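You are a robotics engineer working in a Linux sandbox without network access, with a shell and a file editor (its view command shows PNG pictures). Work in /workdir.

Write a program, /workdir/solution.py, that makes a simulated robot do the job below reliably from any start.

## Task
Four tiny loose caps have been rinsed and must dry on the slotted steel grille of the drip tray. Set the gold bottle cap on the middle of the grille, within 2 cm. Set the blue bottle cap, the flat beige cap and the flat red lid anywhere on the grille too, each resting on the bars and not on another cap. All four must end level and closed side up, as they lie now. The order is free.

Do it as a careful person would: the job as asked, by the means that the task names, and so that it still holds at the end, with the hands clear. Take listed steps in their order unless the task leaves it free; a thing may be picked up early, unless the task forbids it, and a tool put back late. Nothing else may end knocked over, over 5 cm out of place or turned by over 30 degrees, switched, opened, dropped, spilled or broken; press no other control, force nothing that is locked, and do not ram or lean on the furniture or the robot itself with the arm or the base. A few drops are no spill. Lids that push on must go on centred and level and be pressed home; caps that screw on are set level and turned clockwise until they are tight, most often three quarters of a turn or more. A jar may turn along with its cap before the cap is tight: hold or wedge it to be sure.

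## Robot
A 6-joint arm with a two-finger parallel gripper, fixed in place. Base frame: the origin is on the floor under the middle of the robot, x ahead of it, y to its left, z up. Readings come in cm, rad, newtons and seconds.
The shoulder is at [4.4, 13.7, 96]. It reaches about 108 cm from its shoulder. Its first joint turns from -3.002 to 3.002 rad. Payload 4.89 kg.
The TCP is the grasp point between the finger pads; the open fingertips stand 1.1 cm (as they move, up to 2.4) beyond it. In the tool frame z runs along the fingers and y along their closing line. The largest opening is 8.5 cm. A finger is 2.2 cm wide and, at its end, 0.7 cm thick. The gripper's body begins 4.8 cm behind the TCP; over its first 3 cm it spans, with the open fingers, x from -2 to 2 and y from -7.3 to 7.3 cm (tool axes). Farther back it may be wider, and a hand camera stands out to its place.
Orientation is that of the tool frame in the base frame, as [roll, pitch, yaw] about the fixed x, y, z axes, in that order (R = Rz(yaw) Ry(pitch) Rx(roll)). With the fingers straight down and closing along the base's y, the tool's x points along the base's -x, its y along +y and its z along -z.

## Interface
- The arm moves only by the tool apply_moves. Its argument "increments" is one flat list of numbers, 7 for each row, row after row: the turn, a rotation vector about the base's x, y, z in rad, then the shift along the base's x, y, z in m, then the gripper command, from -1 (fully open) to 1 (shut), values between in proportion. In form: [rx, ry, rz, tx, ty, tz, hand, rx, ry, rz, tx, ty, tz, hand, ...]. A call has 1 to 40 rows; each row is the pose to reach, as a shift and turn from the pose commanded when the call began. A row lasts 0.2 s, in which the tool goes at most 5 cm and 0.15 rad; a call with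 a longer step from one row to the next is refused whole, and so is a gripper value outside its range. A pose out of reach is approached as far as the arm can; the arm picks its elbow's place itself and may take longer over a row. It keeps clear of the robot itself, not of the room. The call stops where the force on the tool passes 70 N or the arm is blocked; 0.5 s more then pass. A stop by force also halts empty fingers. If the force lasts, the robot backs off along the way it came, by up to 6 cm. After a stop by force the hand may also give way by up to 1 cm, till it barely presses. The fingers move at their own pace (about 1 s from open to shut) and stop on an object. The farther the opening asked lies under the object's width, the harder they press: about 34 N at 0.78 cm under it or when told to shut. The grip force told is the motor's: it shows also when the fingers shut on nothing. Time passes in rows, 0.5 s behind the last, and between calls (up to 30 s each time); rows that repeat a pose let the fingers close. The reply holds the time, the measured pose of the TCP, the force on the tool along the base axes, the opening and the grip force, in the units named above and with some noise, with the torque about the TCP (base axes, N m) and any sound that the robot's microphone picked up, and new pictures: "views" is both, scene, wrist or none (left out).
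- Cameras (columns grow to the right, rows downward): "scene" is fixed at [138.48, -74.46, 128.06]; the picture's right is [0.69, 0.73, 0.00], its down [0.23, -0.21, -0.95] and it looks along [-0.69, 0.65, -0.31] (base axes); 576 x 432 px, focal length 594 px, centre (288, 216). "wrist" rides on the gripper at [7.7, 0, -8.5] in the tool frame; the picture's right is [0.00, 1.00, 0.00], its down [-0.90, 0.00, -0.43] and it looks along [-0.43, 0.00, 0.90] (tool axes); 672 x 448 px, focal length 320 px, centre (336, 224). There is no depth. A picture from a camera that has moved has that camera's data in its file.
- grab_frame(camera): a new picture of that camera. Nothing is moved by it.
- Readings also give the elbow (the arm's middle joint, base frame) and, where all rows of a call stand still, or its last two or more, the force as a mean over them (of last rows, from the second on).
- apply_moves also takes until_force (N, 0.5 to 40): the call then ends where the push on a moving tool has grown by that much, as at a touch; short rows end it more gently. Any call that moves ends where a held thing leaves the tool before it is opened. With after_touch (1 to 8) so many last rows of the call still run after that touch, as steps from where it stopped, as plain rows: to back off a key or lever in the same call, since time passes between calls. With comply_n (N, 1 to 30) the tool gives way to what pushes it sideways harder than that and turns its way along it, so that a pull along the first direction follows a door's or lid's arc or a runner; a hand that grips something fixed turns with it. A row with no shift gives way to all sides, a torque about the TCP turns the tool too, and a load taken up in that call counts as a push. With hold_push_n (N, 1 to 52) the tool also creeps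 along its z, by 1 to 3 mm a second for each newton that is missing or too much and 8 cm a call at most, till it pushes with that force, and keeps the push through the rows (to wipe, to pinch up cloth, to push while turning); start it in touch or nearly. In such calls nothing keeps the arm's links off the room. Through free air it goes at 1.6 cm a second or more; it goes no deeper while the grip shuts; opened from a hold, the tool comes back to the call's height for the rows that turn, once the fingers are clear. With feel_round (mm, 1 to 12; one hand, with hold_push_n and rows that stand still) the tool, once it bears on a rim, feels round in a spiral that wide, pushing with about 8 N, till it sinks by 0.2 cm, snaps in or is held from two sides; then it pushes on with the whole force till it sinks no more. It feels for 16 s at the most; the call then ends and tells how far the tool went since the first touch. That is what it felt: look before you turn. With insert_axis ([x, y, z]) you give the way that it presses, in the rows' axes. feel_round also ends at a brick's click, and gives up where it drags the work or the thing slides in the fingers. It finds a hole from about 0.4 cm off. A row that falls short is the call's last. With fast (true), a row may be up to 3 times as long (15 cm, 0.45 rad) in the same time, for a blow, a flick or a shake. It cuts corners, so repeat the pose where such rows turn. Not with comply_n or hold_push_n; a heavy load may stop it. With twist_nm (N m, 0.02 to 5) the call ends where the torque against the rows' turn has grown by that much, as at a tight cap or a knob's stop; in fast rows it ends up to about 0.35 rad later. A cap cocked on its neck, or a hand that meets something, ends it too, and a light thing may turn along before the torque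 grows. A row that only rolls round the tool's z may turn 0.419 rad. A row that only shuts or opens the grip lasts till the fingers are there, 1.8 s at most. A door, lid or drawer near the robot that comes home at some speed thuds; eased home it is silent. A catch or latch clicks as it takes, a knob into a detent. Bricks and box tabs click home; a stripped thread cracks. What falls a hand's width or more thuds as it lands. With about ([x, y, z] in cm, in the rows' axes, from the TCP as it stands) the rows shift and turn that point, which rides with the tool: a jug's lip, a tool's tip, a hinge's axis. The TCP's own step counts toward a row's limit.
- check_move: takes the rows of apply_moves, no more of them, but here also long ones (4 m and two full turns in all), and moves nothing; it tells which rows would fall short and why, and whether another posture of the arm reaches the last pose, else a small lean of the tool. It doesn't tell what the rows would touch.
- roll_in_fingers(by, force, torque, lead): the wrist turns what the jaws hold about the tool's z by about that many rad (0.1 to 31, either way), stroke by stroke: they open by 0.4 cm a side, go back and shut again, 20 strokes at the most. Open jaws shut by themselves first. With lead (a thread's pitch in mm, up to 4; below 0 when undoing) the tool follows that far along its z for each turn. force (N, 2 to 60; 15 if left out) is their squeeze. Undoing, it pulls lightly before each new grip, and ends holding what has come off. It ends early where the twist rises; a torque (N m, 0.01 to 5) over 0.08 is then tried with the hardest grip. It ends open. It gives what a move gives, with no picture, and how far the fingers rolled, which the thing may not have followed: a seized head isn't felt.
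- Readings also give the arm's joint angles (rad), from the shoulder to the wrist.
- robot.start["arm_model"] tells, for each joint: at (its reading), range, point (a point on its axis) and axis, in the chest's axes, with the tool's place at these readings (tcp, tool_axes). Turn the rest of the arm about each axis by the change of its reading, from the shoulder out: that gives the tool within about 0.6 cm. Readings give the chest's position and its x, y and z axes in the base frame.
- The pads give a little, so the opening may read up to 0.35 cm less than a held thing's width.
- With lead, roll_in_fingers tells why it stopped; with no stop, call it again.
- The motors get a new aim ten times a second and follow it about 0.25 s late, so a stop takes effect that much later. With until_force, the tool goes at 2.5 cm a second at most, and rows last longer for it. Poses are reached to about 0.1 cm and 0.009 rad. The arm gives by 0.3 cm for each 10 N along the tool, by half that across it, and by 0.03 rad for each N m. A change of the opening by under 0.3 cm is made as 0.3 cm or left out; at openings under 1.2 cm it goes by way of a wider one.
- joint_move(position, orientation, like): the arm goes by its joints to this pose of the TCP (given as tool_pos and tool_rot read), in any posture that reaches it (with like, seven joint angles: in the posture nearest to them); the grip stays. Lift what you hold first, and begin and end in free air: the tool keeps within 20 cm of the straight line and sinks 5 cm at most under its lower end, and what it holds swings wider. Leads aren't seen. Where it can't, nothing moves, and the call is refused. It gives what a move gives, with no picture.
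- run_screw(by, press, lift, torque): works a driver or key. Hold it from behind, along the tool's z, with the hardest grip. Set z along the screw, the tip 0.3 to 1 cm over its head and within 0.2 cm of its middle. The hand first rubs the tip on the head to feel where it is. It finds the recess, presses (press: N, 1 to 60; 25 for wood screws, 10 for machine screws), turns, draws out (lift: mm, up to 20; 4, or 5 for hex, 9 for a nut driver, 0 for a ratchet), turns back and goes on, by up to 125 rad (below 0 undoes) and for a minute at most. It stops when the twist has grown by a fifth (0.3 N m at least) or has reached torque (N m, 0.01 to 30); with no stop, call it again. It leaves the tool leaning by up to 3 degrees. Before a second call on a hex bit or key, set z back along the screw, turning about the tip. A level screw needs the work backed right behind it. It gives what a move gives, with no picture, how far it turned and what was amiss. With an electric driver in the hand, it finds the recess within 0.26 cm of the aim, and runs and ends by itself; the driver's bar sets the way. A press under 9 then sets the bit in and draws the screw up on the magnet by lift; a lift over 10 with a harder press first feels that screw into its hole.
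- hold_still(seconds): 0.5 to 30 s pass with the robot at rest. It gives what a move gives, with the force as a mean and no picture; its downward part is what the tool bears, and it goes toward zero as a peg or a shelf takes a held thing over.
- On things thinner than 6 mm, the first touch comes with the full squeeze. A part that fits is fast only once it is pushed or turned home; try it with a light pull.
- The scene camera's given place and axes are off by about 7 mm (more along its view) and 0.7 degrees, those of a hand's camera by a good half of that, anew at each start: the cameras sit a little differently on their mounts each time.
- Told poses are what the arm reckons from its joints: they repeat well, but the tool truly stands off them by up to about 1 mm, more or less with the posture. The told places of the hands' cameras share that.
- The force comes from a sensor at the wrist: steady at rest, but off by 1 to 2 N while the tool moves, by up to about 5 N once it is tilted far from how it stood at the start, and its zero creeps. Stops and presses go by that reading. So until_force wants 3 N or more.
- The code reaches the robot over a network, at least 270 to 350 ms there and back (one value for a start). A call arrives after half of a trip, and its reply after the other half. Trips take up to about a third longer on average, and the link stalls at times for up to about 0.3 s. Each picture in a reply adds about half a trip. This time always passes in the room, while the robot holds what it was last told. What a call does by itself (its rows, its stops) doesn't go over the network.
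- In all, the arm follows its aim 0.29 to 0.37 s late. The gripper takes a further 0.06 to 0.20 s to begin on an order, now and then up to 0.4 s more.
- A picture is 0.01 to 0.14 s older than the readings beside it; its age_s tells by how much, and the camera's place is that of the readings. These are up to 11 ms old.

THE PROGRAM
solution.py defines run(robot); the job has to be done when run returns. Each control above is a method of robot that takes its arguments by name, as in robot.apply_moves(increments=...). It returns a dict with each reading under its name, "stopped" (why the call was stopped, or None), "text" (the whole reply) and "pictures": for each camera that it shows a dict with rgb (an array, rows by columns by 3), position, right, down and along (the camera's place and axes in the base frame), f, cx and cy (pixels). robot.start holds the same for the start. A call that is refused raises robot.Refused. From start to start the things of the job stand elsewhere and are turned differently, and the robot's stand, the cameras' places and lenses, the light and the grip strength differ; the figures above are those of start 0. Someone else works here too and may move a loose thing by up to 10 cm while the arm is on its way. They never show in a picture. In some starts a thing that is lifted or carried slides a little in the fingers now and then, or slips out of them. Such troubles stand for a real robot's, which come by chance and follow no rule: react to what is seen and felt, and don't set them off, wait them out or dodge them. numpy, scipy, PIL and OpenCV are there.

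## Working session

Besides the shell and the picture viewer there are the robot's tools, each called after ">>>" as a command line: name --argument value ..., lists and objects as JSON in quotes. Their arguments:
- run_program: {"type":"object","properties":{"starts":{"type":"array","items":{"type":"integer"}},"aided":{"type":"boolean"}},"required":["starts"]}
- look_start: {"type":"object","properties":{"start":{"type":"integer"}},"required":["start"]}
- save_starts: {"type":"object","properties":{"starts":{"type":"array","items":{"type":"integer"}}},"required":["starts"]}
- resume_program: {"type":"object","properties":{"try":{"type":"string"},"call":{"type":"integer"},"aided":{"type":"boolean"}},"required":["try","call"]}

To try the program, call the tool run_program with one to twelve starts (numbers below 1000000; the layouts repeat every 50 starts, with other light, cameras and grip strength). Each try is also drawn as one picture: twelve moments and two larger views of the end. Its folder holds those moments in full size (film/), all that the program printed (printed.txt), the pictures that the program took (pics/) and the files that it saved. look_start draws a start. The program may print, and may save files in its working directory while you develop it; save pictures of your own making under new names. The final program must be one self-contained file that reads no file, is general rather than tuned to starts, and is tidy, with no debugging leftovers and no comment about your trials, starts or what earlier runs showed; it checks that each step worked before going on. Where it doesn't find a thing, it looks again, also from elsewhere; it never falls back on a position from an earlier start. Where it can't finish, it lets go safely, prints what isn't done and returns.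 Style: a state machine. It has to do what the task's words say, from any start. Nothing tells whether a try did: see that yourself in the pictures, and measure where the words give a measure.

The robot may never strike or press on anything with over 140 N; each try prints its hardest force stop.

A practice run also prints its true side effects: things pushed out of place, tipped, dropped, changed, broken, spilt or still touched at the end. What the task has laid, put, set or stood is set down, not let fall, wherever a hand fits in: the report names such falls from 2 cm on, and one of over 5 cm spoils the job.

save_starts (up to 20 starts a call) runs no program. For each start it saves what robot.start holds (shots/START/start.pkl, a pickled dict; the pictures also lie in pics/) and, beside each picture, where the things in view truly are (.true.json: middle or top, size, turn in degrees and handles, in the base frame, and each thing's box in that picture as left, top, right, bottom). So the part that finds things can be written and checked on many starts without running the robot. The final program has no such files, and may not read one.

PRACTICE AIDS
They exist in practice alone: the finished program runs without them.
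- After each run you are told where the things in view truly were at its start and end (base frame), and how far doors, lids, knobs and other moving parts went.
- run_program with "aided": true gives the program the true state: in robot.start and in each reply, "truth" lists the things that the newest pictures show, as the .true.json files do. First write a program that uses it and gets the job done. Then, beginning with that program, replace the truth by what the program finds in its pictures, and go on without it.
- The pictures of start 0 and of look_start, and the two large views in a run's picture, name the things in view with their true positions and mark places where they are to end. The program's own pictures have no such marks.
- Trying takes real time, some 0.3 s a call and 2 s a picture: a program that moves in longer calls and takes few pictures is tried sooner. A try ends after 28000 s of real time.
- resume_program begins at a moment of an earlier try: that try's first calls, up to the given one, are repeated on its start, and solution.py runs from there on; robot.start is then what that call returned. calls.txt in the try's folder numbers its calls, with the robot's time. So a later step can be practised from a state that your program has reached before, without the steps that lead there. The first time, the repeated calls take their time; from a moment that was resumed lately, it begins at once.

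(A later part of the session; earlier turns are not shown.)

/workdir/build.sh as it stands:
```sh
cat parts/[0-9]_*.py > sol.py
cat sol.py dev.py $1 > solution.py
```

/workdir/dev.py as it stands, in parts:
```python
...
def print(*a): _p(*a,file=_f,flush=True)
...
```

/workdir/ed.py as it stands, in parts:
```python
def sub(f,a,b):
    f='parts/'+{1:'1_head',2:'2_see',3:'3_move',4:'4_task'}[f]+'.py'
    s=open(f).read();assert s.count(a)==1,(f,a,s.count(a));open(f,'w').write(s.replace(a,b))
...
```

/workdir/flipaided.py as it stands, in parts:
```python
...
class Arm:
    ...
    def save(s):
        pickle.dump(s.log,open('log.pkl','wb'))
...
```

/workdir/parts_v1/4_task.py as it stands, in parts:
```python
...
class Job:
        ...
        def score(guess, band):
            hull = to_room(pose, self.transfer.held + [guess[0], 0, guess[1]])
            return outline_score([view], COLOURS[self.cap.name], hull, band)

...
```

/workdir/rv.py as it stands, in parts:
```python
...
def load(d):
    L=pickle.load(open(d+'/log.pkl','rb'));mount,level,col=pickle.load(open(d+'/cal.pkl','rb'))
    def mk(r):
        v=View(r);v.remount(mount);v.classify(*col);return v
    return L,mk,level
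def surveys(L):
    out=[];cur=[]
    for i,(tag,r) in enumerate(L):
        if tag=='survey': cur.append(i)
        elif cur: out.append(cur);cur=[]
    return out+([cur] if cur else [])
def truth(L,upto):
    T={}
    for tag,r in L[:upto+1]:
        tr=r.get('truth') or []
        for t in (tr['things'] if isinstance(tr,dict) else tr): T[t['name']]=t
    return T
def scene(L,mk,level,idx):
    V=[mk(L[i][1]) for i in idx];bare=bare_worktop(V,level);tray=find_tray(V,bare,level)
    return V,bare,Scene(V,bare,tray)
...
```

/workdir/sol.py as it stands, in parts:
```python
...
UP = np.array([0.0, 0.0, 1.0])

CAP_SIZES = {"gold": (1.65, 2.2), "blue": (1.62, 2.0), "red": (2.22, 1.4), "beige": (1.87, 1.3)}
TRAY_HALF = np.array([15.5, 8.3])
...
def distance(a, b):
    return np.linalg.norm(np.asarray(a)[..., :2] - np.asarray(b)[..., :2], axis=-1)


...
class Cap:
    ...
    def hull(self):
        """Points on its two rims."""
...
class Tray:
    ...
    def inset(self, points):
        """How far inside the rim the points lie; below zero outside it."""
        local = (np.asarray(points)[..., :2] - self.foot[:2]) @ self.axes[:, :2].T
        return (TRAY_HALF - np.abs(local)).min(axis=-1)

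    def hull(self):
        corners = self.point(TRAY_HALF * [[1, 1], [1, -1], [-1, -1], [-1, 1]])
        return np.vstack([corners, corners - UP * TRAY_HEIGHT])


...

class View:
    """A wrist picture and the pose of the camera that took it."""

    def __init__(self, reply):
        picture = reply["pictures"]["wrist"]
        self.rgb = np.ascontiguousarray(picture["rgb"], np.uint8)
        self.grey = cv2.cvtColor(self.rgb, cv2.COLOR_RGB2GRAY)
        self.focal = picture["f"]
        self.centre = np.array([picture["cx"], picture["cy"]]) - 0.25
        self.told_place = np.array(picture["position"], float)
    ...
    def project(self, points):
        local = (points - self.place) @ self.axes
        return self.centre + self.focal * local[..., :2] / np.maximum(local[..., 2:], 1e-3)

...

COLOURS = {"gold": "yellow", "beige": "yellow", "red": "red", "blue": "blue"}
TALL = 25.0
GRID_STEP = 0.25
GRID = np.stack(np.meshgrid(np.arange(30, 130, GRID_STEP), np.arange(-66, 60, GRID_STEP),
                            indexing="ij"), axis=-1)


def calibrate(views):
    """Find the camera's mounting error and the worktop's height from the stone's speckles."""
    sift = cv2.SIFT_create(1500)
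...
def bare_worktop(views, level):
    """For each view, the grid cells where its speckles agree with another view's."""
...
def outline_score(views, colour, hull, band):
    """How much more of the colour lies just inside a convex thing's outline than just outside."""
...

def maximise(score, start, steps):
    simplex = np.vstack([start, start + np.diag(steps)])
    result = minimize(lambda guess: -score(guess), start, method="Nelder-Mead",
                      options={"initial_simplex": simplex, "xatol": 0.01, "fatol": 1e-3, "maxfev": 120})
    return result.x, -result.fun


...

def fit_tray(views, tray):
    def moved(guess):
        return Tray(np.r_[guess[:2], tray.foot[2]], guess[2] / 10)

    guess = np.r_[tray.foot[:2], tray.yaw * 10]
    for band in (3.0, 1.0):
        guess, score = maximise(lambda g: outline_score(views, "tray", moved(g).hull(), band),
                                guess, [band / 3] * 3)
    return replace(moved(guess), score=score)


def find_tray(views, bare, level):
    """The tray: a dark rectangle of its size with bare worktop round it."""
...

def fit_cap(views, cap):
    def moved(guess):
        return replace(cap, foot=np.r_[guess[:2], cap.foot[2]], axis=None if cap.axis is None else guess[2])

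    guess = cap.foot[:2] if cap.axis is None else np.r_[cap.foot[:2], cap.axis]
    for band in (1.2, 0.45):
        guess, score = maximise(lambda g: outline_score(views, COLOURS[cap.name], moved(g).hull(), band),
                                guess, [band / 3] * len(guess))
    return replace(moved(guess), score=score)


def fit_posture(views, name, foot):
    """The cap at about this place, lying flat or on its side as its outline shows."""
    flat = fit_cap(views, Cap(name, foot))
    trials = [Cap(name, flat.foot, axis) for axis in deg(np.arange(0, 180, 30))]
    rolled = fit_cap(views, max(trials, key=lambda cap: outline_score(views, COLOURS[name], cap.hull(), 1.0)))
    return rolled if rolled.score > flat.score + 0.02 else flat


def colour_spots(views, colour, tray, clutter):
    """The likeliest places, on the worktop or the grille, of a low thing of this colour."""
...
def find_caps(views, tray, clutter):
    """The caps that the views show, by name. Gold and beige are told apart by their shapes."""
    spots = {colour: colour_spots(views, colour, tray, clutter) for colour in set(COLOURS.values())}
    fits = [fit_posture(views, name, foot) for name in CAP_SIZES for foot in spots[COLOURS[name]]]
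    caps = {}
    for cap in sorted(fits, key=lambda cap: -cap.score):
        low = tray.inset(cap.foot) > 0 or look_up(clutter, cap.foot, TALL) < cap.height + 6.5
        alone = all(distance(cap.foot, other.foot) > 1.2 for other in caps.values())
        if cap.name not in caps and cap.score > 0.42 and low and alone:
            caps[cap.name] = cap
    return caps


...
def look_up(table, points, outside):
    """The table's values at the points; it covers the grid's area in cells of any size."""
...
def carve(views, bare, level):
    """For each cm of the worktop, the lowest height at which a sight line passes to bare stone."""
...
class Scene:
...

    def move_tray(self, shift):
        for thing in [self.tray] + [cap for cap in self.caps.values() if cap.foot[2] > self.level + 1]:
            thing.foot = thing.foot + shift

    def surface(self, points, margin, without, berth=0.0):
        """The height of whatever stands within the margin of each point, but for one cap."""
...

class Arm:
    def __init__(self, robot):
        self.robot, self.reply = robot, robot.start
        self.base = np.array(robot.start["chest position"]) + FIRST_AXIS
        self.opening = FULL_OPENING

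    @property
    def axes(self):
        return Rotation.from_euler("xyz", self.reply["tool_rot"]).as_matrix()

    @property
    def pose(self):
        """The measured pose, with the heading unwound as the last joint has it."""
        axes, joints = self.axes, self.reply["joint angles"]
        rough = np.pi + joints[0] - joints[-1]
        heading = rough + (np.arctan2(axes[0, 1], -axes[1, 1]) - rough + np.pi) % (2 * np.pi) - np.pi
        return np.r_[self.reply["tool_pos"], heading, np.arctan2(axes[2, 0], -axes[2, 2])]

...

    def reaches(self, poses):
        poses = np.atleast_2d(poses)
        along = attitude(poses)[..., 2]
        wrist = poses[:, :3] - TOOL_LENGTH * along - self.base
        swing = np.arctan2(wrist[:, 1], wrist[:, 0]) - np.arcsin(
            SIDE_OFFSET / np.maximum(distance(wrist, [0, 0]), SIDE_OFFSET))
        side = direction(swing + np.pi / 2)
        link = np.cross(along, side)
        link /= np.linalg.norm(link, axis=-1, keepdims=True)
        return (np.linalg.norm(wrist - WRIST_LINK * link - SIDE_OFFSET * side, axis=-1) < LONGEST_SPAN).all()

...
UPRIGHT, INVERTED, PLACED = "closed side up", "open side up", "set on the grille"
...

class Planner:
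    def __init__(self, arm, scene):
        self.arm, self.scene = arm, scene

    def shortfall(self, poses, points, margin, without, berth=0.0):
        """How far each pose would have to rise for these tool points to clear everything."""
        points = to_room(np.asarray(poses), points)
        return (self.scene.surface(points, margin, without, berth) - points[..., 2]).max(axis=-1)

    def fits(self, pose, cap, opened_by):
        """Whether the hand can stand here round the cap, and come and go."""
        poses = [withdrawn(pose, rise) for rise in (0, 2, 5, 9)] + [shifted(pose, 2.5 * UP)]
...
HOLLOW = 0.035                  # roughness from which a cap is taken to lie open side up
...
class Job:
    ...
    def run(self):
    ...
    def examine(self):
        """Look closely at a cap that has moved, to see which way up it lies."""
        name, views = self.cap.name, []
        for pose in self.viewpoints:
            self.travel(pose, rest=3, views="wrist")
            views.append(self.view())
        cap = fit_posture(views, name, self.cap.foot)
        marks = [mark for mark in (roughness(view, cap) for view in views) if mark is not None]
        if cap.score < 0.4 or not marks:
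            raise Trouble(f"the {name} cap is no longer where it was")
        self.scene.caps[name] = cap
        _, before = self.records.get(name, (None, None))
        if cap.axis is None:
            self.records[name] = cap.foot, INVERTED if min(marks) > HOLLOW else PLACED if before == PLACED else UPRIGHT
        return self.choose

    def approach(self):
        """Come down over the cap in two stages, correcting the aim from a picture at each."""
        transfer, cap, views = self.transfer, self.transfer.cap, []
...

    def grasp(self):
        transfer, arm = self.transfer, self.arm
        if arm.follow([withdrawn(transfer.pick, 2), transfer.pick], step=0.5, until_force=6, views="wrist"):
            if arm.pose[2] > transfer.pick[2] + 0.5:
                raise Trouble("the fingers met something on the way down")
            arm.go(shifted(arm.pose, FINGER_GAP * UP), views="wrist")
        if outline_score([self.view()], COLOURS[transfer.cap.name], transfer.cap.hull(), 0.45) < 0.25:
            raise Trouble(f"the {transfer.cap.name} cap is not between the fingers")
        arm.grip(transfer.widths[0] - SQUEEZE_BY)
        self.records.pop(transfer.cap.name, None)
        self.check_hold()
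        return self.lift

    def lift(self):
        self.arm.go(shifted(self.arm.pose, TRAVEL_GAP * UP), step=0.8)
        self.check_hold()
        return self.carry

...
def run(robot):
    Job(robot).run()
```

```bash
cd /workdir; cat t20.py; cat dev.py; cat t8.py; cat ed.py; ls runs | tail -20; cat drop_test.py; cat sm2.py
```

```text
import glob,re,numpy as np,json,collections
T=[];C=collections.defaultdict(list);few=0;lev=[]
for f in glob.glob('runs/01[2-9]_*/trace.txt')+glob.glob('runs/02*/trace.txt'):
    for l in open(f):
        if l.startswith('SURVEY'):
            T.append((float(re.search(r'\] -?\d+ ([\d.]+) \[',l)[1]),f[5:-10]));c=eval(l[l.index('[('):]);few+=len(c)<4;lev.append(float(l.split()[1]))
            for a,b,ax,s in c: C[a,b[2]>95,ax is not None].append((s,f[5:-10]))
print(len(T),few,'tray',np.percentile([t[0] for t in T],[0,1,10,50]),min(T),'level',min(lev),max(lev))
for k in sorted(C): print(k,len(C[k]),np.percentile([t[0] for t in C[k]],[0,2,50]).round(2),min(C[k])[1])
H={}
for f in glob.glob('shots/*/pics/*.true.json'):
    j=json.load(open(f))
    for t in (j['things'] if isinstance(j,dict) else j): H[t['name']]=t['size']
print(H)
import pickle
print({tuple(np.round(pickle.load(open(f,'rb'))['chest position'],0).tolist()) for f in glob.glob('shots/*/start.pkl')})


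# ======== development wrapper ========
import pickle as _pk, time as _tm, traceback as _tb
_f=open('trace.txt','w');_p=print
def print(*a): _p(*a,file=_f,flush=True)
class _Spy:
    def __init__(s,robot): s.r=robot;s.start=robot.start;s.Refused=robot.Refused;s.log=[('start',robot.start)];s.tag='';s.T={}
    def apply_moves(s,**k):
        r=s.r.apply_moves(**k);s.log.append((s.tag,r))
        print('     ',len(s.log)-1,s.tag,r['time'],r['tool_pos'],'F',r['contact_force'],'w',r['gripper_width'],r['grasp_force'],(r['stopped'] or '')[:70],[l[:80] for l in r['text'].split('\n')[12:] if not l.startswith(('chest','stopped'))] or '')
        for t in (lambda tr:tr['things'] if isinstance(tr,dict) else tr)(r.get('truth') or []):
            o=s.T.get(t['name'])
            if o and np.linalg.norm(np.subtract(o['centre'],t['centre']))>.3 and (s.tag not in('carry','grasp','lift','set_down') or t['name']=='drip tray'): print('   MOVED',t['name'],o['centre'],t['centre'],t['tilt'])
            s.T[t['name']]=t
        return r
def _wrap(name):
    f=getattr(Job,name)
    def g(self):
        self.arm.robot.tag=name;t=_tm.process_time()
        n=f(self)
        if name=='survey' and self.scene: print('SURVEY',round(self.level,2),'tray',self.scene.tray.foot[:2].round(2),round(np.degrees(self.scene.tray.yaw)),round(self.scene.tray.score,2),[(c.name,c.foot.round(1).tolist(),c.axis and round(np.degrees(c.axis)),round(float(c.score),2)) for c in self.scene.caps.values()])
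        if name=='choose' and n==self.approach: x=self.transfer;print('PLAN',x.cap.name,x.pick[:3].round(1),np.degrees(x.pick[3:]).round(),x.place[:3].round(1),np.degrees(x.place[3:]).round(),x.outcome,round(_tm.process_time()-t,1))
        return n
    g.__name__=name;setattr(Job,name,g)
for _n in 'survey choose examine approach grasp lift carry check_place set_down put_back retreat'.split(): _wrap(_n)
_ro=roughness
def roughness(v,c):
    r=_ro(v,c);print('   ROUGH',c.name,r and round(float(r),4));return r
def run(robot):
    s=_Spy(robot);j=Job(s)
    try: _main(j)
    except Exception: print(_tb.format_exc());raise
    finally: _pk.dump(s.log,open('log.pkl','wb'));_pk.dump((j.mount,j.level,j.colour),open('cal.pkl','wb'))
def _main(j): j.run()
import sys,time
from rv import *
class Rb: pass
for d in sys.argv[1:]:
    L,mk,level=load(d);idx=surveys(L)[0]
    V,bare,S=scene(L,mk,level,idx);rb=Rb();rb.start=L[0][1];P=Planner(Arm(rb),S)
    for n,c in S.caps.items():
        t=time.time();x=P.to_grille(c,3);y=P.to_open_place(c,None);print(n,x.pick.round(1),x.place.round(1),y.place.round(1),round(time.time()-t,1))
def sub(f,a,b):
    f='parts/'+{1:'1_head',2:'2_see',3:'3_move',4:'4_task'}[f]+'.py'
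    s=open(f).read();assert s.count(a)==1,(f,a,s.count(a));open(f,'w').write(s.replace(a,b))
def block(f,a,b,new):
    f='parts/'+{1:'1_head',2:'2_see',3:'3_move',4:'4_task'}[f]+'.py'
    s=open(f).read();i=s.index(a);j=s.index(b,i+1);open(f,'w').write(s[:i]+new+s[j:])
016_start59
016_start60
016_start61
016_start63
016_start65
016_start66
016_start68
016_start77
018_start54
019_start63
020_start102
020_start105
020_start107
020_start115
020_start116
020_start120
020_start122
020_start123
020_start125
020_start129
def _main(j):
    global MAX_SURVEYS;MAX_SURVEYS=40
    rng=np.random.default_rng(int(abs(j.arm.reply['pictures']['wrist']['rgb'].astype(int).sum()))+SEED)
    spy=j.arm.robot;am=spy.apply_moves;done=set()
    def apply_moves(**k):
        rows=np.array(k['increments']).reshape(-1,7)
        if spy.tag=='carry' and len(rows)>5 and j.transfer.outcome==PLACED and j.cap.name not in done and j.cap.foot[2]<95:
            done.add(j.cap.name)
            P=j.arm.pose[:3]+rows[:,3:6]*100
            want=rng.uniform(*ZONE);ins=j.scene.tray.inset(P)
            n=int(np.argmax(ins>want)) if (ins>want).any() else len(rows)-2
            rows=rows[:n+3].copy();rows[n:,6]=1-2*(2*j.cap.radius+0.7)/8.5
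            r=dict(am(increments=rows.ravel().tolist()));r['stopped']='test drop'
            print(f'DROP {j.cap.name} at inset {ins[n]:.1f}')
            return r
        return am(**k)
    spy.apply_moves=apply_moves
    j.run()
ZONE=(-5,4);SEED=0
import sys,glob,re,pickle,numpy as np,data
for d in sorted(glob.glob(f'runs/{sys.argv[1]}_*')):
    if len(sys.argv)>2 and d.split('start')[1] not in sys.argv[2:]: continue
    print('==',d[5:]);caps={};out=[];n=0
    for l in open(d+'/trace.txt').read().split('\n'):
        m=re.match(r' +(\d+) \w',l)
        if m: n=int(m[1])
        if l.startswith('SURVEY'):
            tr=re.search(r'tray \[ *([-\d.]+) +([-\d.]+) *\] (-?\d+)',l);c=np.array([float(tr[1]),float(tr[2])]);y=np.radians(float(tr[3]));U=np.array([[np.cos(y),np.sin(y)],[-np.sin(y),np.cos(y)]])
            caps={a:(b,ax,s,round(float((np.array([15.5,8.3])-abs(U@(np.array(b[:2])-c))).min()),1)) for a,b,ax,s in eval(l[l.index('[('):])}
            if len(caps)<4: out.append(f'<{n} only {list(caps)}>')
        elif l.startswith('DROP'): out.append('\n  '+l[5:].replace('at inset','@')+':')
        elif l.startswith('PLAN'):
            p=l.split();k=caps[p[1]];o=l.split(']')[-1].split()[:-1];t=l.split(']')[1].split()[-1]
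            out.append(f"[{n} {p[1]} in{k[3]} {'side' if k[1] is not None else ''} s{k[2]} t{t} >{o[0]}]")
        elif 'ROUGH' in l: out.append('r'+l.split()[-1])
        elif 'test drop' in l: pass
        elif l and not l.startswith((' ','All four')): out.append(f'{{{n} '+l[:110]+'}'+(str({k:v for k,v in caps.items() if k in l}) if 'Not done' in l else ''))
    print(' '.join(out))
```

```bash
cd /workdir; cat rv.py; grep -H SURVEY runs/01[2-9]_*/trace.txt runs/02*/trace.txt | python -c "
import sys,re
for l in sys.stdin:
    c=eval(l[l.index('[('):])
    for a,b,ax,s in c:
        if a=='gold' and s<0.52: print(l.split('/')[1],b,ax,s)
" | sort | awk '{print $1,$NF}' | uniq -c | head -50
```

```text
import pickle,numpy as np,glob,data
from sol import *
cv2.setNumThreads(1)
def load(d):
    L=pickle.load(open(d+'/log.pkl','rb'));mount,level,col=pickle.load(open(d+'/cal.pkl','rb'))
    def mk(r):
        v=View(r);v.remount(mount);v.classify(*col);return v
    return L,mk,level
def surveys(L):
    out=[];cur=[]
    for i,(tag,r) in enumerate(L):
        if tag=='survey': cur.append(i)
        elif cur: out.append(cur);cur=[]
    return out+([cur] if cur else [])
def truth(L,upto):
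    T={}
    for tag,r in L[:upto+1]:
        tr=r.get('truth') or []
        for t in (tr['things'] if isinstance(tr,dict) else tr): T[t['name']]=t
    return T
def scene(L,mk,level,idx):
    V=[mk(L[i][1]) for i in idx];bare=bare_worktop(V,level);tray=find_tray(V,bare,level)
    return V,bare,Scene(V,bare,tray)
def draw(S,T,bare):
    z=S.surface(at_height(GRID[::2,::2],0),0,None)-S.level
    im=cv2.applyColorMap(np.uint8(np.clip(z*12,0,255)),cv2.COLORMAP_TURBO)[...,::-1].copy()
    for n,t in T.items():
        if n.endswith('jar') or n in('ramekin',): cv2.circle(im,(int((t['centre'][1]+66)*2),int((t['centre'][0]-30)*2)),int(t['size'][0]),(255,255,255),1)
    b=np.repeat(np.uint8(bare.sum(0)[::2,::2,None]*30),3,2)
    return np.ascontiguousarray(np.vstack([b,im])[::-1,::-1])
      2 013_start27 0.43
      1 013_start27 0.44
      1 013_start27 0.5
      2 014_start64 0.51
      1 015_start67 0.45
      1 015_start67 0.47
      5 015_start67 0.48
      2 015_start67 0.5
      1 015_start67 0.47
      2 015_start67 0.48
      1 015_start67 0.49
      1 015_start72 0.49
      1 015_start72 0.44
      2 015_start72 0.45
      3 015_start72 0.46
      2 015_start72 0.47
      1 016_start55 0.46
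      1 016_start55 0.47
      1 016_start55 0.45
      1 016_start55 0.49
```

```bash
cd /workdir; cat > t21.py <<'E'
import sys
from rv import *
from PIL import Image
rows=[]
for d in ['runs/013_start27','runs/015_start72','runs/016_start55','runs/015_start67']:
    L,mk,level=load(d);idx=surveys(L)[-1]
    V,bare,S=scene(L,mk,level,idx);c=S.caps['gold'];print(d,c.score,[round(outline_score([v],'yellow',c.hull(),.45),2) for v in V])
    r=[];m=[]
    for v in V:
        p=v.project(c.middle).round().astype(int)
        pad=lambda a:np.pad(a,((200,200),(200,200),(0,0)))
        x,y=np.clip(p,-150,[820,600])+200
        r.append(cv2.resize(pad(v.rgb)[y-30:y+30,x-30:x+30],None,fx=2.5,fy=2.5))
        m.append(cv2.resize(pad(np.repeat(np.uint8(v.maps['yellow'][...,None]*255),3,2))[y-30:y+30,x-30:x+30],None,fx=2.5,fy=2.5))
    rows+= [np.hstack(r[-8:]),np.hstack(m[-8:])]
Image.fromarray(np.vstack(rows)).save('o.png')
E
python t21.py
```

```text
runs/013_start27 0.44124481081962585 [np.float32(0.61), np.float32(0.31), np.float32(0.09), np.float32(0.0), np.float32(0.0), np.float32(0.0), np.float32(0.4), np.float32(0.0)]
runs/015_start72 0.4947849214076996 [np.float32(0.68), np.float32(0.15), np.float32(0.11), np.float32(0.0), np.float32(0.0), np.float32(0.0), np.float32(0.68), np.float32(0.0)]
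runs/016_start55 0.45703622698783875 [np.float32(0.0), np.float32(0.3), np.float32(0.32), np.float32(0.0), np.float32(0.0), np.float32(0.0), np.float32(0.52), np.float32(0.72)]
runs/015_start67 0.4736925959587097 [np.float32(0.61), np.float32(0.24), np.float32(0.0), np.float32(0.0), np.float32(0.0), np.float32(0.0), np.float32(0.62), np.float32(0.0)]
```

View /workdir/o.png

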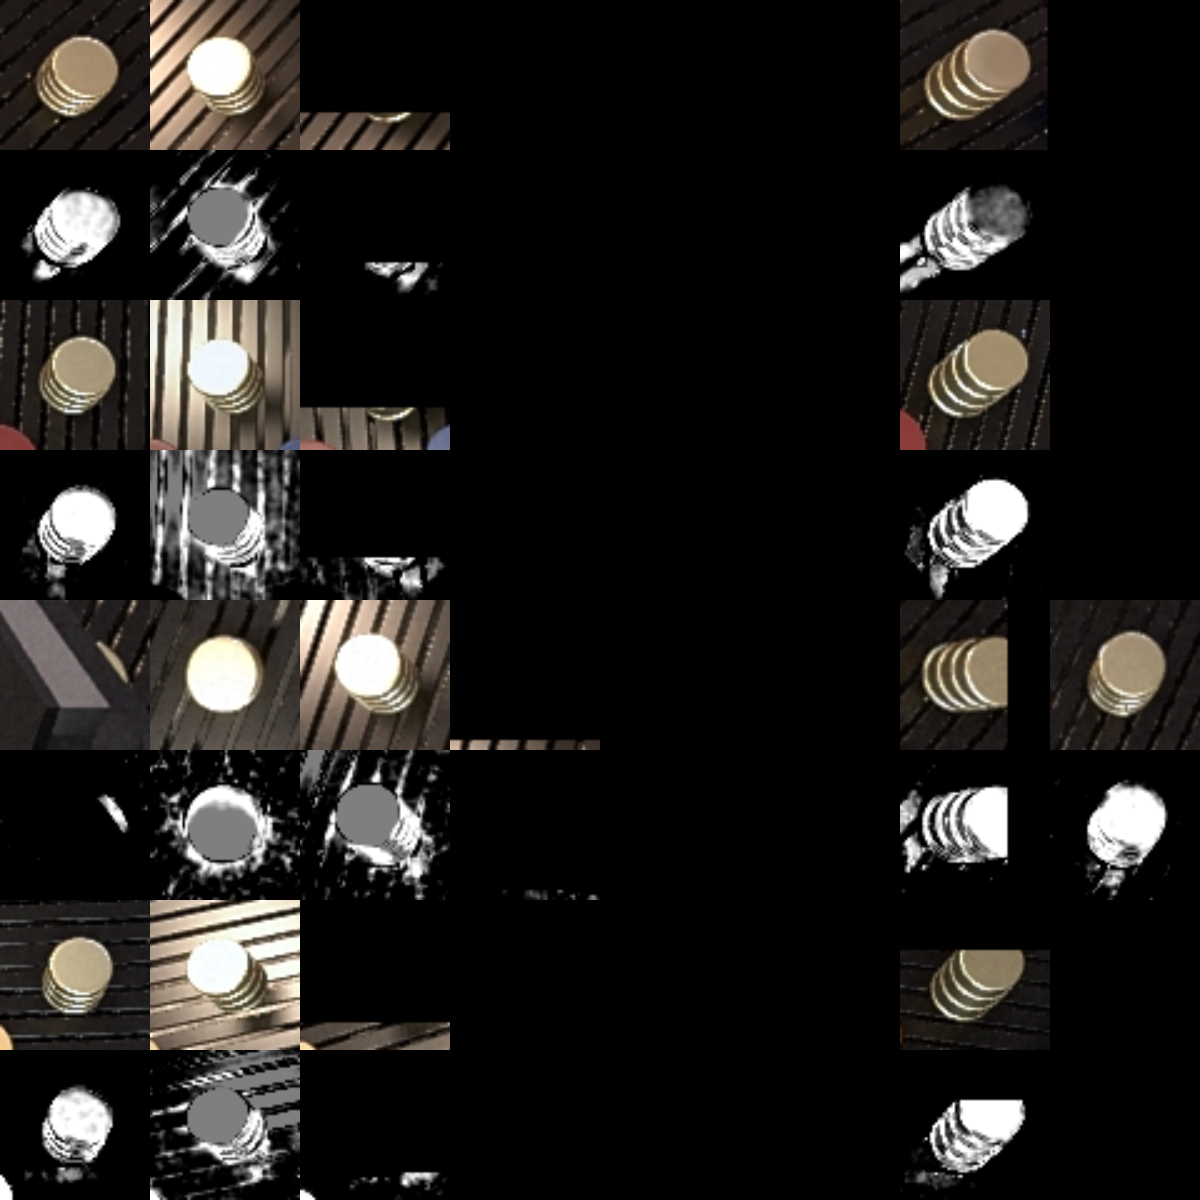

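```bash
cd /workdir; nproc; cat > t22.py <<'E'
import sys
from rv import *
from multiprocessing import Pool
def f(d):
    out=[]
    try: L,mk,level=load(d)
    except Exception as e: return out
    sv=surveys(L)
    for idx in (sv[0],sv[1],sv[-1]):
        V=[mk(L[i][1]) for i in idx];bare=bare_worktop(V,level);tray=find_tray(V,bare,level);cl=carve(V,bare,level)
        T=truth(L,idx[-1]);tc=[t['centre'] for n,t in T.items() if 'cap' in n or 'lid' in n]
        for n in CAP_SIZES:
            for foot in colour_spots(V,COLOURS[n],tray,cl):
                if tray.inset(foot)>0:
                    c=fit_posture(V,n,foot)
                    if distance(tc,c.foot).min()>1.2: out.append((round(float(c.score),2),d,n,round(float(distance(tc,c.foot).min()),1)))
    return out
with Pool(4) as p: R=sum(p.map(f,glob.glob('runs/01[236]_*')),[])
print(len(R));print(sorted(R)[::-1][:15])
E
time python t22.py
```

```text
2
0
[]
real	2m27.947s
user	4m47.067s
sys	0m5.292s
```

```bash
cd /workdir; grep -h "^Trouble\|^Something\|^The \|^Not" runs/01[2-9]_*/trace.txt runs/02*/trace.txt | cut -c1-110 | sort | uniq -c | sort -rn | head -40; cat > t23.py <<'E'
import sys
from rv import *
out=[]
for d in glob.glob('runs/01[2-9]_*')+glob.glob('runs/02*'):
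    try: L,mk,level=load(d)
    except Exception: continue
    lines=open(d+'/trace.txt').read().split('\n');name=None
    for l in lines:
        if l.startswith('PLAN'): name=l.split()[1]
        p=l.split()
        if name=='gold' and len(p)>2 and p[0].isdigit() and p[1] in('approach','grasp'):
            i=int(p[0]);r=L[i][1]
            if 'wrist' not in (r.get('pictures') or {}): continue
            T=truth(L,i);t=[t for n,t in T.items() if 'gold' in n]
            if not t: continue
            t=t[0]
            if t['tilt']>10: continue
            c=Cap('gold',np.array(t['centre'])-1.1*UP);v=mk(r);c=fit_cap([v],c)
            out.append((round(float(c.score),2),p[1],c.foot[2]>95,d,i))
for k in('approach','grasp'):
  for on in(0,1):
    s=sorted(o for o in out if o[1]==k and o[2]==on);print(k,on,len(s),[(o[0],o[3][5:],o[4]) for o in s[:6]])
E
python t23.py
```

```text
     96 Trouble in carry: a move ended early (test drop).
     11 Trouble in survey: a move ended early (it fell short).
      3 Not done: the blue cap.
      2 Trouble in carry: a move ended early (stopped in row 7: the held thing left the tool; the commanded pose is no
      1 Trouble in carry: the beige cap is not in the fingers.
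      1 Trouble in carry: a move ended early (stopped in row 18: the held thing left the tool; the commanded pose is n
      1 Trouble in carry: a move ended early (stopped in row 17: the held thing left the tool; the commanded pose is n
      1 Trouble in carry: a move ended early (stopped in row 14: the held thing left the tool; the commanded pose is n
      1 Trouble in carry: a move ended early (stopped in row 13: the held thing left the tool; the commanded pose is n
      1 Trouble in carry: a move ended early (stopped in row 12: the held thing left the tool; the commanded pose is n
      1 Trouble in approach: no clear way for the hand.
      1 The gold cap has slid by 0.7 cm in the fingers.
approach 0 0 []
approach 1 0 []
grasp 0 0 []
grasp 1 0 []
```

```bash
cd /workdir; grep -c "Trouble in survey" runs/01[2-9]_*/trace.txt runs/02*/trace.txt | grep -v ":0"; grep -B4 -A6 -m1 "Trouble in survey" $(grep -l "Trouble in survey" runs/01[2-9]_*/trace.txt runs/02*/trace.txt | tail -2) | cut -c1-220; python -c "
from rv import *
L,mk,level=load('runs/013_start27');print(truth(L,20).keys());print([ (t,list((r.get('pictures') or {}).keys())) for t,r in L[9:16]])"; sed -n 10,20p runs/013_start27/trace.txt | cut -c1-200
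```

```text
runs/015_start72/trace.txt:11
      51 retreat 162.2 [84.66, 11.43, 98.82] F [0.3, 1.2, -0.9] w 4.53 0.2  
      52 retreat 163.8 [84.77, 12.85, 104.79] F [0.0, 0.3, -1.2] w 4.53 0.0  
      53 retreat 165.1 [84.88, 14.21, 110.26] F [-0.1, 0.8, -1.3] w 4.53 0.1  
      54 survey 166.9 [84.72, 13.92, 110.37] F [-0.1, 0.9, -0.7] w 8.51 0.1  
Trouble in survey: a move ended early (it fell short).
      55 retreat 168.2 [84.58, 14.01, 110.68] F [0.2, 0.7, -1.5] w 8.51 0.2  
      56 retreat 169.3 [84.48, 14.03, 110.97] F [-0.1, 0.6, -0.8] w 8.51 0.1  
      57 retreat 170.4 [84.35, 14.1, 111.39] F [-0.1, 1.0, -1.4] w 8.51 0.1  
      58 survey 171.5 [84.26, 13.9, 111.48] F [0.3, 1.0, -0.9] w 8.51 0.0  
Trouble in survey: a move ended early (it fell short).
      59 retreat 172.8 [84.14, 13.96, 111.7] F [0.9, 0.5, -0.5] w 8.51 0.1  
dict_keys(['olive oil bottle cap', 'drip tray', 'seasoned salt jar cap', 'white wine vinegar bottle cap', 'curry powder jar lid', 'seasoned salt jar', 'stone ground mustard bottle cap', 'stone ground mustard bottle', 'turmeric jar lid', 'dijon mustard bottle cap', 'ramekin', 'dip dish', 'dijon mustard bottle', 'turmeric jar', 'kitchen scale'])
[('survey', ['wrist']), ('survey', ['wrist']), ('approach', ['wrist']), ('approach', ['wrist']), ('grasp', ['wrist']), ('grasp', ['wrist']), ('grasp', ['wrist'])]
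      10 survey 30.1 [63.95, -6.04, 124.05] F [0.6, 1.2, 0.8] w 8.51 0.1  
SURVEY 92.9 tray [104.56  -7.29] 141 0.55 [('blue', [66.0, -8.9, 92.9], None, 0.88), ('beige', [66.1, -21.8, 92.9], None, 0.87), ('red', [66.1, 4.2, 92.9], None, 0.83), ('gold', [66.0, 17.2, 92.9], No
PLAN gold [65.6 17.  95.9] [24. 30.] [104.1  -7.3  99.6] [ 4. 30.] 0.1
      11 approach 45.7 [63.55, 16.15, 104.87] F [1.5, 0.4, -0.2] w 5.33 0.0  
      12 approach 48.1 [64.67, 16.51, 99.85] F [1.2, 0.7, 0.0] w 5.33 0.1  
      13 grasp 51.4 [65.56, 17.1, 95.88] F [1.5, 0.5, 0.3] w 5.33 0.0  
      14 grasp 54.0 [65.6, 17.09, 95.87] F [1.0, 0.4, 0.5] w 3.33 18.5  
   shift [ 0.08  0.   -0.1 ]
      15 grasp 55.7 [65.56, 17.05, 97.31] F [1.6, 0.4, -0.2] w 3.33 17.9  
   shift [-0.15  0.    0.16]
      16 carry 60.4 [89.33, 2.01, 101.13] F [1.1, 1.0, 0.4] w 3.26 17.2  
```

```bash
cd /workdir; grep -n "PLAN\|DROP" runs/015_start72/trace.txt | cut -c1-150; python -c "
from rv import *
L,mk,level=load('runs/015_start72')
class Rb: pass
rb=Rb();rb.start=L[0][1];a=Arm(rb)
for i in list(range(46,56))+[80,90]:
    a.reply=L[i][1];print(i,L[i][0],a.pose[:3].round(1),np.degrees(a.pose[3:]).round(),a.reply['joint angles'],a.reaches(a.pose))
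print(L[53][1]['text'])
print(L[0][1]['arm_model'])
"; grep -n "Trouble in survey" runs/015_start72/trace.txt; tail -5 runs/015_start72/trace.txt | cut -c1-200; ls -la runs/015_start72 parts_v1
```

```text
12:PLAN gold [70.8 11.9 95.9] [19. 30.] [104.9  -5.1  99.6] [ 5. 30.] set on the grille 0.0
19:DROP gold at inset 0.5
38:PLAN gold [102.2   8.2  95.9] [142. -30.] [84.6 10.6 95.9] [ 85. -30.] open side up 2.3
52:PLAN gold [102.2   8.1  95.9] [152. -30.] [84.6 10.6 95.9] [ 85. -30.] open side up 2.3
131:PLAN gold [84.6 10.5 95.8] [ 95. -35.] [84.9  7.7 95.5] [95. 55.] None 0.0
154:PLAN gold [84.8 11.1 95.8] [ 96. -35.] [85.1  8.3 95.5] [96. 55.] None 0.0
181:PLAN gold [84.6  9.5 95.9] [15. 30.] [104.8  -5.   99.6] [ 5. 30.] set on the grille 0.0
205:PLAN blue [ 70.8 -14.   95.9] [-4. 25.] [99.6 -9.2 99.6] [ 2. 25.] set on the grille 0.3
212:DROP blue at inset -3.2
231:PLAN blue [ 82.2 -15.2  95.8] [ 76. -35.] [ 81.5 -18.1  95.5] [76. 55.] None 0.0
256:PLAN blue [ 82.9 -14.7  95.8] [ 74. -35.] [ 82.1 -17.5  95.5] [74. 55.] None 0.0
283:PLAN blue [ 82.2 -16.1  95.9] [-4. 25.] [99.6 -9.3 99.6] [ 2. 25.] set on the grille 0.2
307:PLAN red [71.1 -1.  95.7] [ 7. 20.] [99.5 -1.3 99.4] [ 7. 20.] set on the grille 0.2
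314:DROP red at inset -4.3
333:PLAN red [83.3 -0.8 95.7] [ 7. 20.] [99.5 -1.3 99.4] [ 7. 20.] set on the grille 0.2
357:PLAN beige [ 71.  -26.9  95.8] [-14.  20.] [94.1 -5.5 99.5] [ 4. 20.] set on the grille 0.2
364:DROP beige at inset 1.7
383:PLAN beige [90.7 -8.7 99.5] [ 2. 20.] [94.1 -5.5 99.5] [ 4. 20.] set on the grille 0.2
46 carry [101.9   8.   97.3] [152. -30.] [0.002, 1.07, 0.0, 0.567, 2.103, 1.805, 0.428] True
47 carry [84.6 10.6 97.4] [ 85. -30.] [0.115, 0.88, 0.0, 0.785, 1.55, 2.084, 1.801] True
48 set_down [84.6 10.6 96.5] [ 85. -30.] [0.115, 0.885, 0.0, 0.796, 1.562, 2.084, 1.81] True
49 set_down [84.6 10.6 95.8] [ 85. -30.] [0.115, 0.887, 0.0, 0.81, 1.583, 2.084, 1.801] True
50 retreat [84.6 10.6 95.8] [ 85. -30.] [0.115, 0.887, 0.0, 0.81, 1.583, 2.084, 1.801] True
51 retreat [84.7 11.4 98.8] [ 85. -30.] [0.124, 0.885, 0.0, 0.737, 1.501, 2.082, 1.812] True
52 retreat [ 84.8  12.8 104.8] [ 85. -30.] [0.141, 0.916, 0.0, 0.524, 1.311, 2.08, 1.831] True
53 retreat [ 84.9  14.2 110.3] [ 85. -30.] [0.157, 1.082, 0.0, 0.052, 1.0, 2.079, 1.847] False
54 survey [ 84.7  13.9 110.4] [ 84. -29.] [0.148, 1.089, 0.0, 0.026, 0.981, 2.054, 1.859] False
55 retreat [ 84.6  14.  110.7] [ 84. -29.] [0.15, 1.087, 0.0, 0.021, 0.976, 2.054, 1.859] False
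80 retreat [ 82.3  13.6 115.2] [ 80. -22.] [0.117, 1.011, 0.0, 0.021, 0.932, 1.943, 1.89] False
90 survey [ 81.4  12.9 116.8] [ 75. -17.] [0.08, 0.956, 0.0, 0.068, 0.941, 1.847, 1.927] False
time: 165.1
tool_pos: [84.88, 14.21, 110.26]
tool_rot: [3.138, 0.524, 1.485]
contact_force: [-0.1, 0.8, -1.3]
ft_torque: [-0.21, -0.01, 0.03]
gripper_width: 4.53
grasp_force: 0.1
joint angles: [0.157, 1.082, 0.0, 0.052, 1.0, 2.079, 1.847]
elbow: [42.9, 6.6, 116.02]
out of reach, approached as far as the arm can: row 2 (row 2: joint 3 at its end (1 is at the shoulder); short by 2.4 cm and 0.0 rad)
joints allow a turn about the tool's z of: [1.222, -4.887]
chest position: [-0.0, -0.0, 95.98]
chest axes: [[1.0, 0.0, 0.0], [0.0, 1.0, 0.0], [0.0, 0.0, 1.0]]
{'at': [-0.4475, 0.09006, 0.0, 1.45735, 1.54863, 1.56888, -0.44523], 'range': [[-2.96706, 2.96706], [-1.65806, 1.95477], [0.0, 0.0], [0.03491, 2.86234], [-1.15192, 4.76475], [-2.96706, 2.96706], [-3.05433, 3.05433]], 'point': [[6.0, 0.0, 0.0], [11.97, 12.44, 0.0], [11.97, 12.44, 0.0], [9.75, -1.02, 42.33], [45.08, -17.98, 43.24], [50.58, -6.53, 43.24], [59.61, -10.85, 33.25]], 'axis': [[0.0, 0.0, 1.0], [0.4327, 0.9015, 0.0], [0.0, 0.0, 0.0], [0.4327, 0.9015, 0.0], [-0.4327, -0.9015, 0.0], [-0.9015, 0.4327, -0.0011], [0.0018, 0.0012, -1.0]], 'slides': [False, False, False, False, False, False, False], 'tcp': [59.64, -10.83, 19.05], 'tool_axes': [[-1.0, 0.0023, -0.0018], [0.0023, 1.0, 0.0012], [0.0018, 0.0012, -1.0]]}
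68:Trouble in survey: a move ended early (it fell short).
73:Trouble in survey: a move ended early (it fell short).
78:Trouble in survey: a move ended early (it fell short).
83:Trouble in survey: a move ended early (it fell short).
88:Trouble in survey: a move ended early (it fell short).
93:Trouble in survey: a move ended early (it fell short).
98:Trouble in survey: a move ended early (it fell short).
103:Trouble in survey: a move ended early (it fell short).
108:Trouble in survey: a move ended early (it fell short).
113:Trouble in survey: a move ended early (it fell short).
118:Trouble in survey: a move ended early (it fell short).
      327 survey 873.0 [48.03, 15.99, 124.02] F [0.6, 0.8, -0.5] w 8.51 0.1  
      328 survey 875.6 [64.02, 17.98, 123.92] F [0.6, 1.1, -0.6] w 8.51 0.0  
      329 survey 878.5 [63.96, -6.02, 124.03] F [-0.1, 1.5, -0.9] w 8.51 0.1  
SURVEY 92.9 tray [105.25  -4.91] 3 0.52 [('blue', [99.7, -9.1, 96.6], None, 0.87), ('beige', [94.3, -5.4, 96.6], None, 0.84), ('red', [99.6, -1.1, 96.6], None, 0.83), ('gold', [105.2, -4.7, 96.6], Non
All four caps lie closed side up on the grille, the gold one in the middle.
parts_v1:
total 64
drwxr-xr-x 2 agent agent  4096 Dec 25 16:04 .
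drwxr-xr-x 9 agent agent  4096 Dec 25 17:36 ..
-rw-r--r-- 1 agent agent  3123 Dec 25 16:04 1_head.py
-rw-r--r-- 1 agent agent 16591 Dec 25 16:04 2_see.py
-rw-r--r-- 1 agent agent 14539 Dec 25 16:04 3_move.py
-rw-r--r-- 1 agent agent 12380 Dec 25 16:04 4_task.py

runs/015_start72:
total 166580
drwxr-xr-x  4 agent agent      4096 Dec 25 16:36 .
drwxr-xr-x 75 agent agent      4096 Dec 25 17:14 ..
-rw-r--r--  1 agent agent       321 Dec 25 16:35 cal.pkl
-rw-r--r--  1 agent agent      7755 Jan  1  1970 calls.txt
drwxr-xr-x  2 agent agent      4096 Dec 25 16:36 film
-rw-r--r--  1 agent agent   1749812 Jan  1  1970 film.png
-rw-r--r--  1 agent agent 168674173 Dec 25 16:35 log.pkl
drwxr-xr-x  2 agent agent     20480 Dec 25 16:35 pics
-rw-r--r--  1 agent agent         0 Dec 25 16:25 printed.txt
-rw-r--r--  1 agent agent     49630 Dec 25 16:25 solution.py
-rw-r--r--  1 agent agent     33112 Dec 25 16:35 trace.txt
```

```bash
cd /workdir; sed -i "s/if 'gold' in n/if 'olive oil bottle cap' in n/" t23.py; python t23.py
```

```text
approach 0 156 [(0.62, '015_start67', 11), (0.64, '015_start67', 12), (0.69, '013_start17', 12), (0.71, '014_start53', 73), (0.71, '015_start62', 12), (0.72, '020_start102', 31)]
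approach 1 20 [(0.7, '020_start107', 31), (0.73, '019_start63', 12), (0.74, '019_start63', 11), (0.75, '018_start54', 11), (0.78, '014_start63', 31), (0.8, '018_start54', 12)]
grasp 0 126 [(0.63, '015_start67', 13), (0.67, '015_start62', 13), (0.74, '020_start120', 13), (0.76, '013_start27', 15), (0.77, '013_start12', 13), (0.77, '013_start12', 14)]
grasp 1 10 [(0.79, '019_start63', 13), (0.81, '014_start64', 33), (0.82, '020_start120', 33), (0.83, '020_start115', 33), (0.84, '014_start63', 33), (0.87, '014_start50', 33)]
```

```bash
cd /workdir; cat > e.py <<'E'
from ed import *
sub(2,'''        low = tray.inset(cap.foot) > 0 or look_up(clutter, cap.foot, TALL) < cap.height + 6.5
        alone = all(distance(cap.foot, other.foot) > 1.2 for other in caps.values())
        if cap.name not in caps and cap.score > 0.42 and low and alone:
            caps[cap.name] = cap
''','''        if tray.inset(cap.foot) > 0:            # the steel's glare blurs outlines
            likely = cap.score > 0.25
        else:                                   # the lids of jars have like colours, but stand higher
            likely = cap.score > 0.42 and look_up(clutter, cap.foot, TALL) < cap.height + 6.5
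        alone = all(distance(cap.foot, other.foot) > 1.2 for other in caps.values())
        if likely and alone:
            caps.setdefault(cap.name, cap)
''')
sub(2,'''    def move_tray(self, shift):
''','''    def move_tray(self, shift):
        """Note that the tray has moved, with the caps on it."""
''')
sub(2,'''def maximise(score, start, steps):
''','''def maximise(score, start, steps):
    """The best guess near the start, and its score."""
''')
sub(2,'''def fit_tray(views, tray):
''','''def fit_tray(views, tray):
    """The tray, shifted and turned till its outline matches the views."""
''')
sub(2,'''def fit_cap(views, cap):
''','''def fit_cap(views, cap):
    """The cap, shifted till its outline matches the views."""
''')
sub(2,'''COLOURS = {"gold": "yellow", "beige": "yellow", "red": "red", "blue": "blue"}
TALL = 25.0
GRID_STEP = 0.25
GRID = np.stack(np.meshgrid(np.arange(30, 130, GRID_STEP), np.arange(-66, 60, GRID_STEP),
                            indexing="ij"), axis=-1)


''','')
sub(2,'''class View:
''','''COLOURS = {"gold": "yellow", "beige": "yellow", "red": "red", "blue": "blue"}
TALL = 25.0                     # the height assumed wherever no bare worktop is seen
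GRID_STEP = 0.25
GRID = np.stack(np.meshgrid(np.arange(30, 130, GRID_STEP), np.arange(-66, 60, GRID_STEP),
                            indexing="ij"), axis=-1)


class View:
''')
sub(1,'''CAP_SIZES = {''','''# Each cap's radius and length, in the order in which they are set down.
CAP_SIZES = {''')
sub(4,'''        if cap.score < 0.4 or not marks:''','''        if cap.score < 0.3 or not marks:''')
sub(4,'''        _, before = self.records.get(name, (None, None))
        if cap.axis is None:
            self.records[name] = cap.foot, INVERTED if min(marks) > HOLLOW else PLACED if before == PLACED else UPRIGHT
        return self.choose
''','''        if cap.axis is None:
            _, before = self.records.get(name, (None, None))
            closed_side_up = PLACED if before == PLACED else UPRIGHT
            self.records[name] = cap.foot, INVERTED if min(marks) > HOLLOW else closed_side_up
        return self.choose
''')
sub(4,'''    def grasp(self):
''','''    def grasp(self):
        """Lower the fingers round the cap, see that it is between them, and close them."""
''')
sub(4,'''    def lift(self):
''','''    def lift(self):
        """Raise the cap just clear of the surface."""
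''')
sub(3,'''class Planner:
''','''class Planner:
    """Finds grips and routes that keep the hand in reach and clear of the scene."""

''')
sub(3,'''class Arm:
''','''class Arm:
    """The robot's controls, in terms of poses."""

''')
sub(3,'''    def reaches(self, poses):
''','''    def reaches(self, poses):
        """Whether the arm is long enough for all these poses."""
''')
E
python e.py; cat > outer_test.py <<'E'
def _main(j):
    global find_caps
    fc=find_caps;n=[0]
    def hide(views,tray,clutter):
        caps=fc(views,tray,clutter);n[0]+=1
        if n[0] in (1,6): caps.pop('red',None);print('HIDE')
        return caps
    find_caps=hide
    j.run()
E
sh build.sh outer_test.py; awk 'length>116{print FILENAME": "FNR": "length}' sol.py; python - <<'E'
import ast,re
s=open('/workdir/sol.py').read();t=ast.parse(s)
names=set()
for n in ast.walk(t):
    if isinstance(n,(ast.FunctionDef,ast.ClassDef)): names.add(n.name)
    if isinstance(n,ast.Name) and isinstance(n.ctx,ast.Store): names.add(n.id)
    if isinstance(n,ast.Attribute) and isinstance(n.ctx,ast.Store): names.add(n.attr)
    if isinstance(n,ast.alias): names.add(n.asname or n.name)
print([n for n in names if len(re.findall(r'\b'+n+r'\b',s))<2])
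E
python t8.py runs/013_start12
```

```text
[]
blue [65.2 -9.  95.9 -0.   0.7] [106.1 -15.1  99.6  -0.    0.7] [ 66.3 -14.5  95.9  -0.1   0.3] 0.3
beige [ 65.3 -21.8  95.8  -0.2   0.7] [106.1 -15.1  99.5  -0.    0.7] [ 63.4 -17.5  95.9  -0.2   0.3] 0.3
red [65.4  3.9 95.8  0.2  0.7] [106.1 -15.1  99.5  -0.    0.7] [60.4  6.5 95.8  0.3  0.3] 0.3
gold [65.3 16.7 95.9  0.4  0.7] [ 1.069e+02 -8.400e+00  9.960e+01  1.000e-01  7.000e-01] [66.3 12.4 95.9  0.3  0.3] 0.1
```

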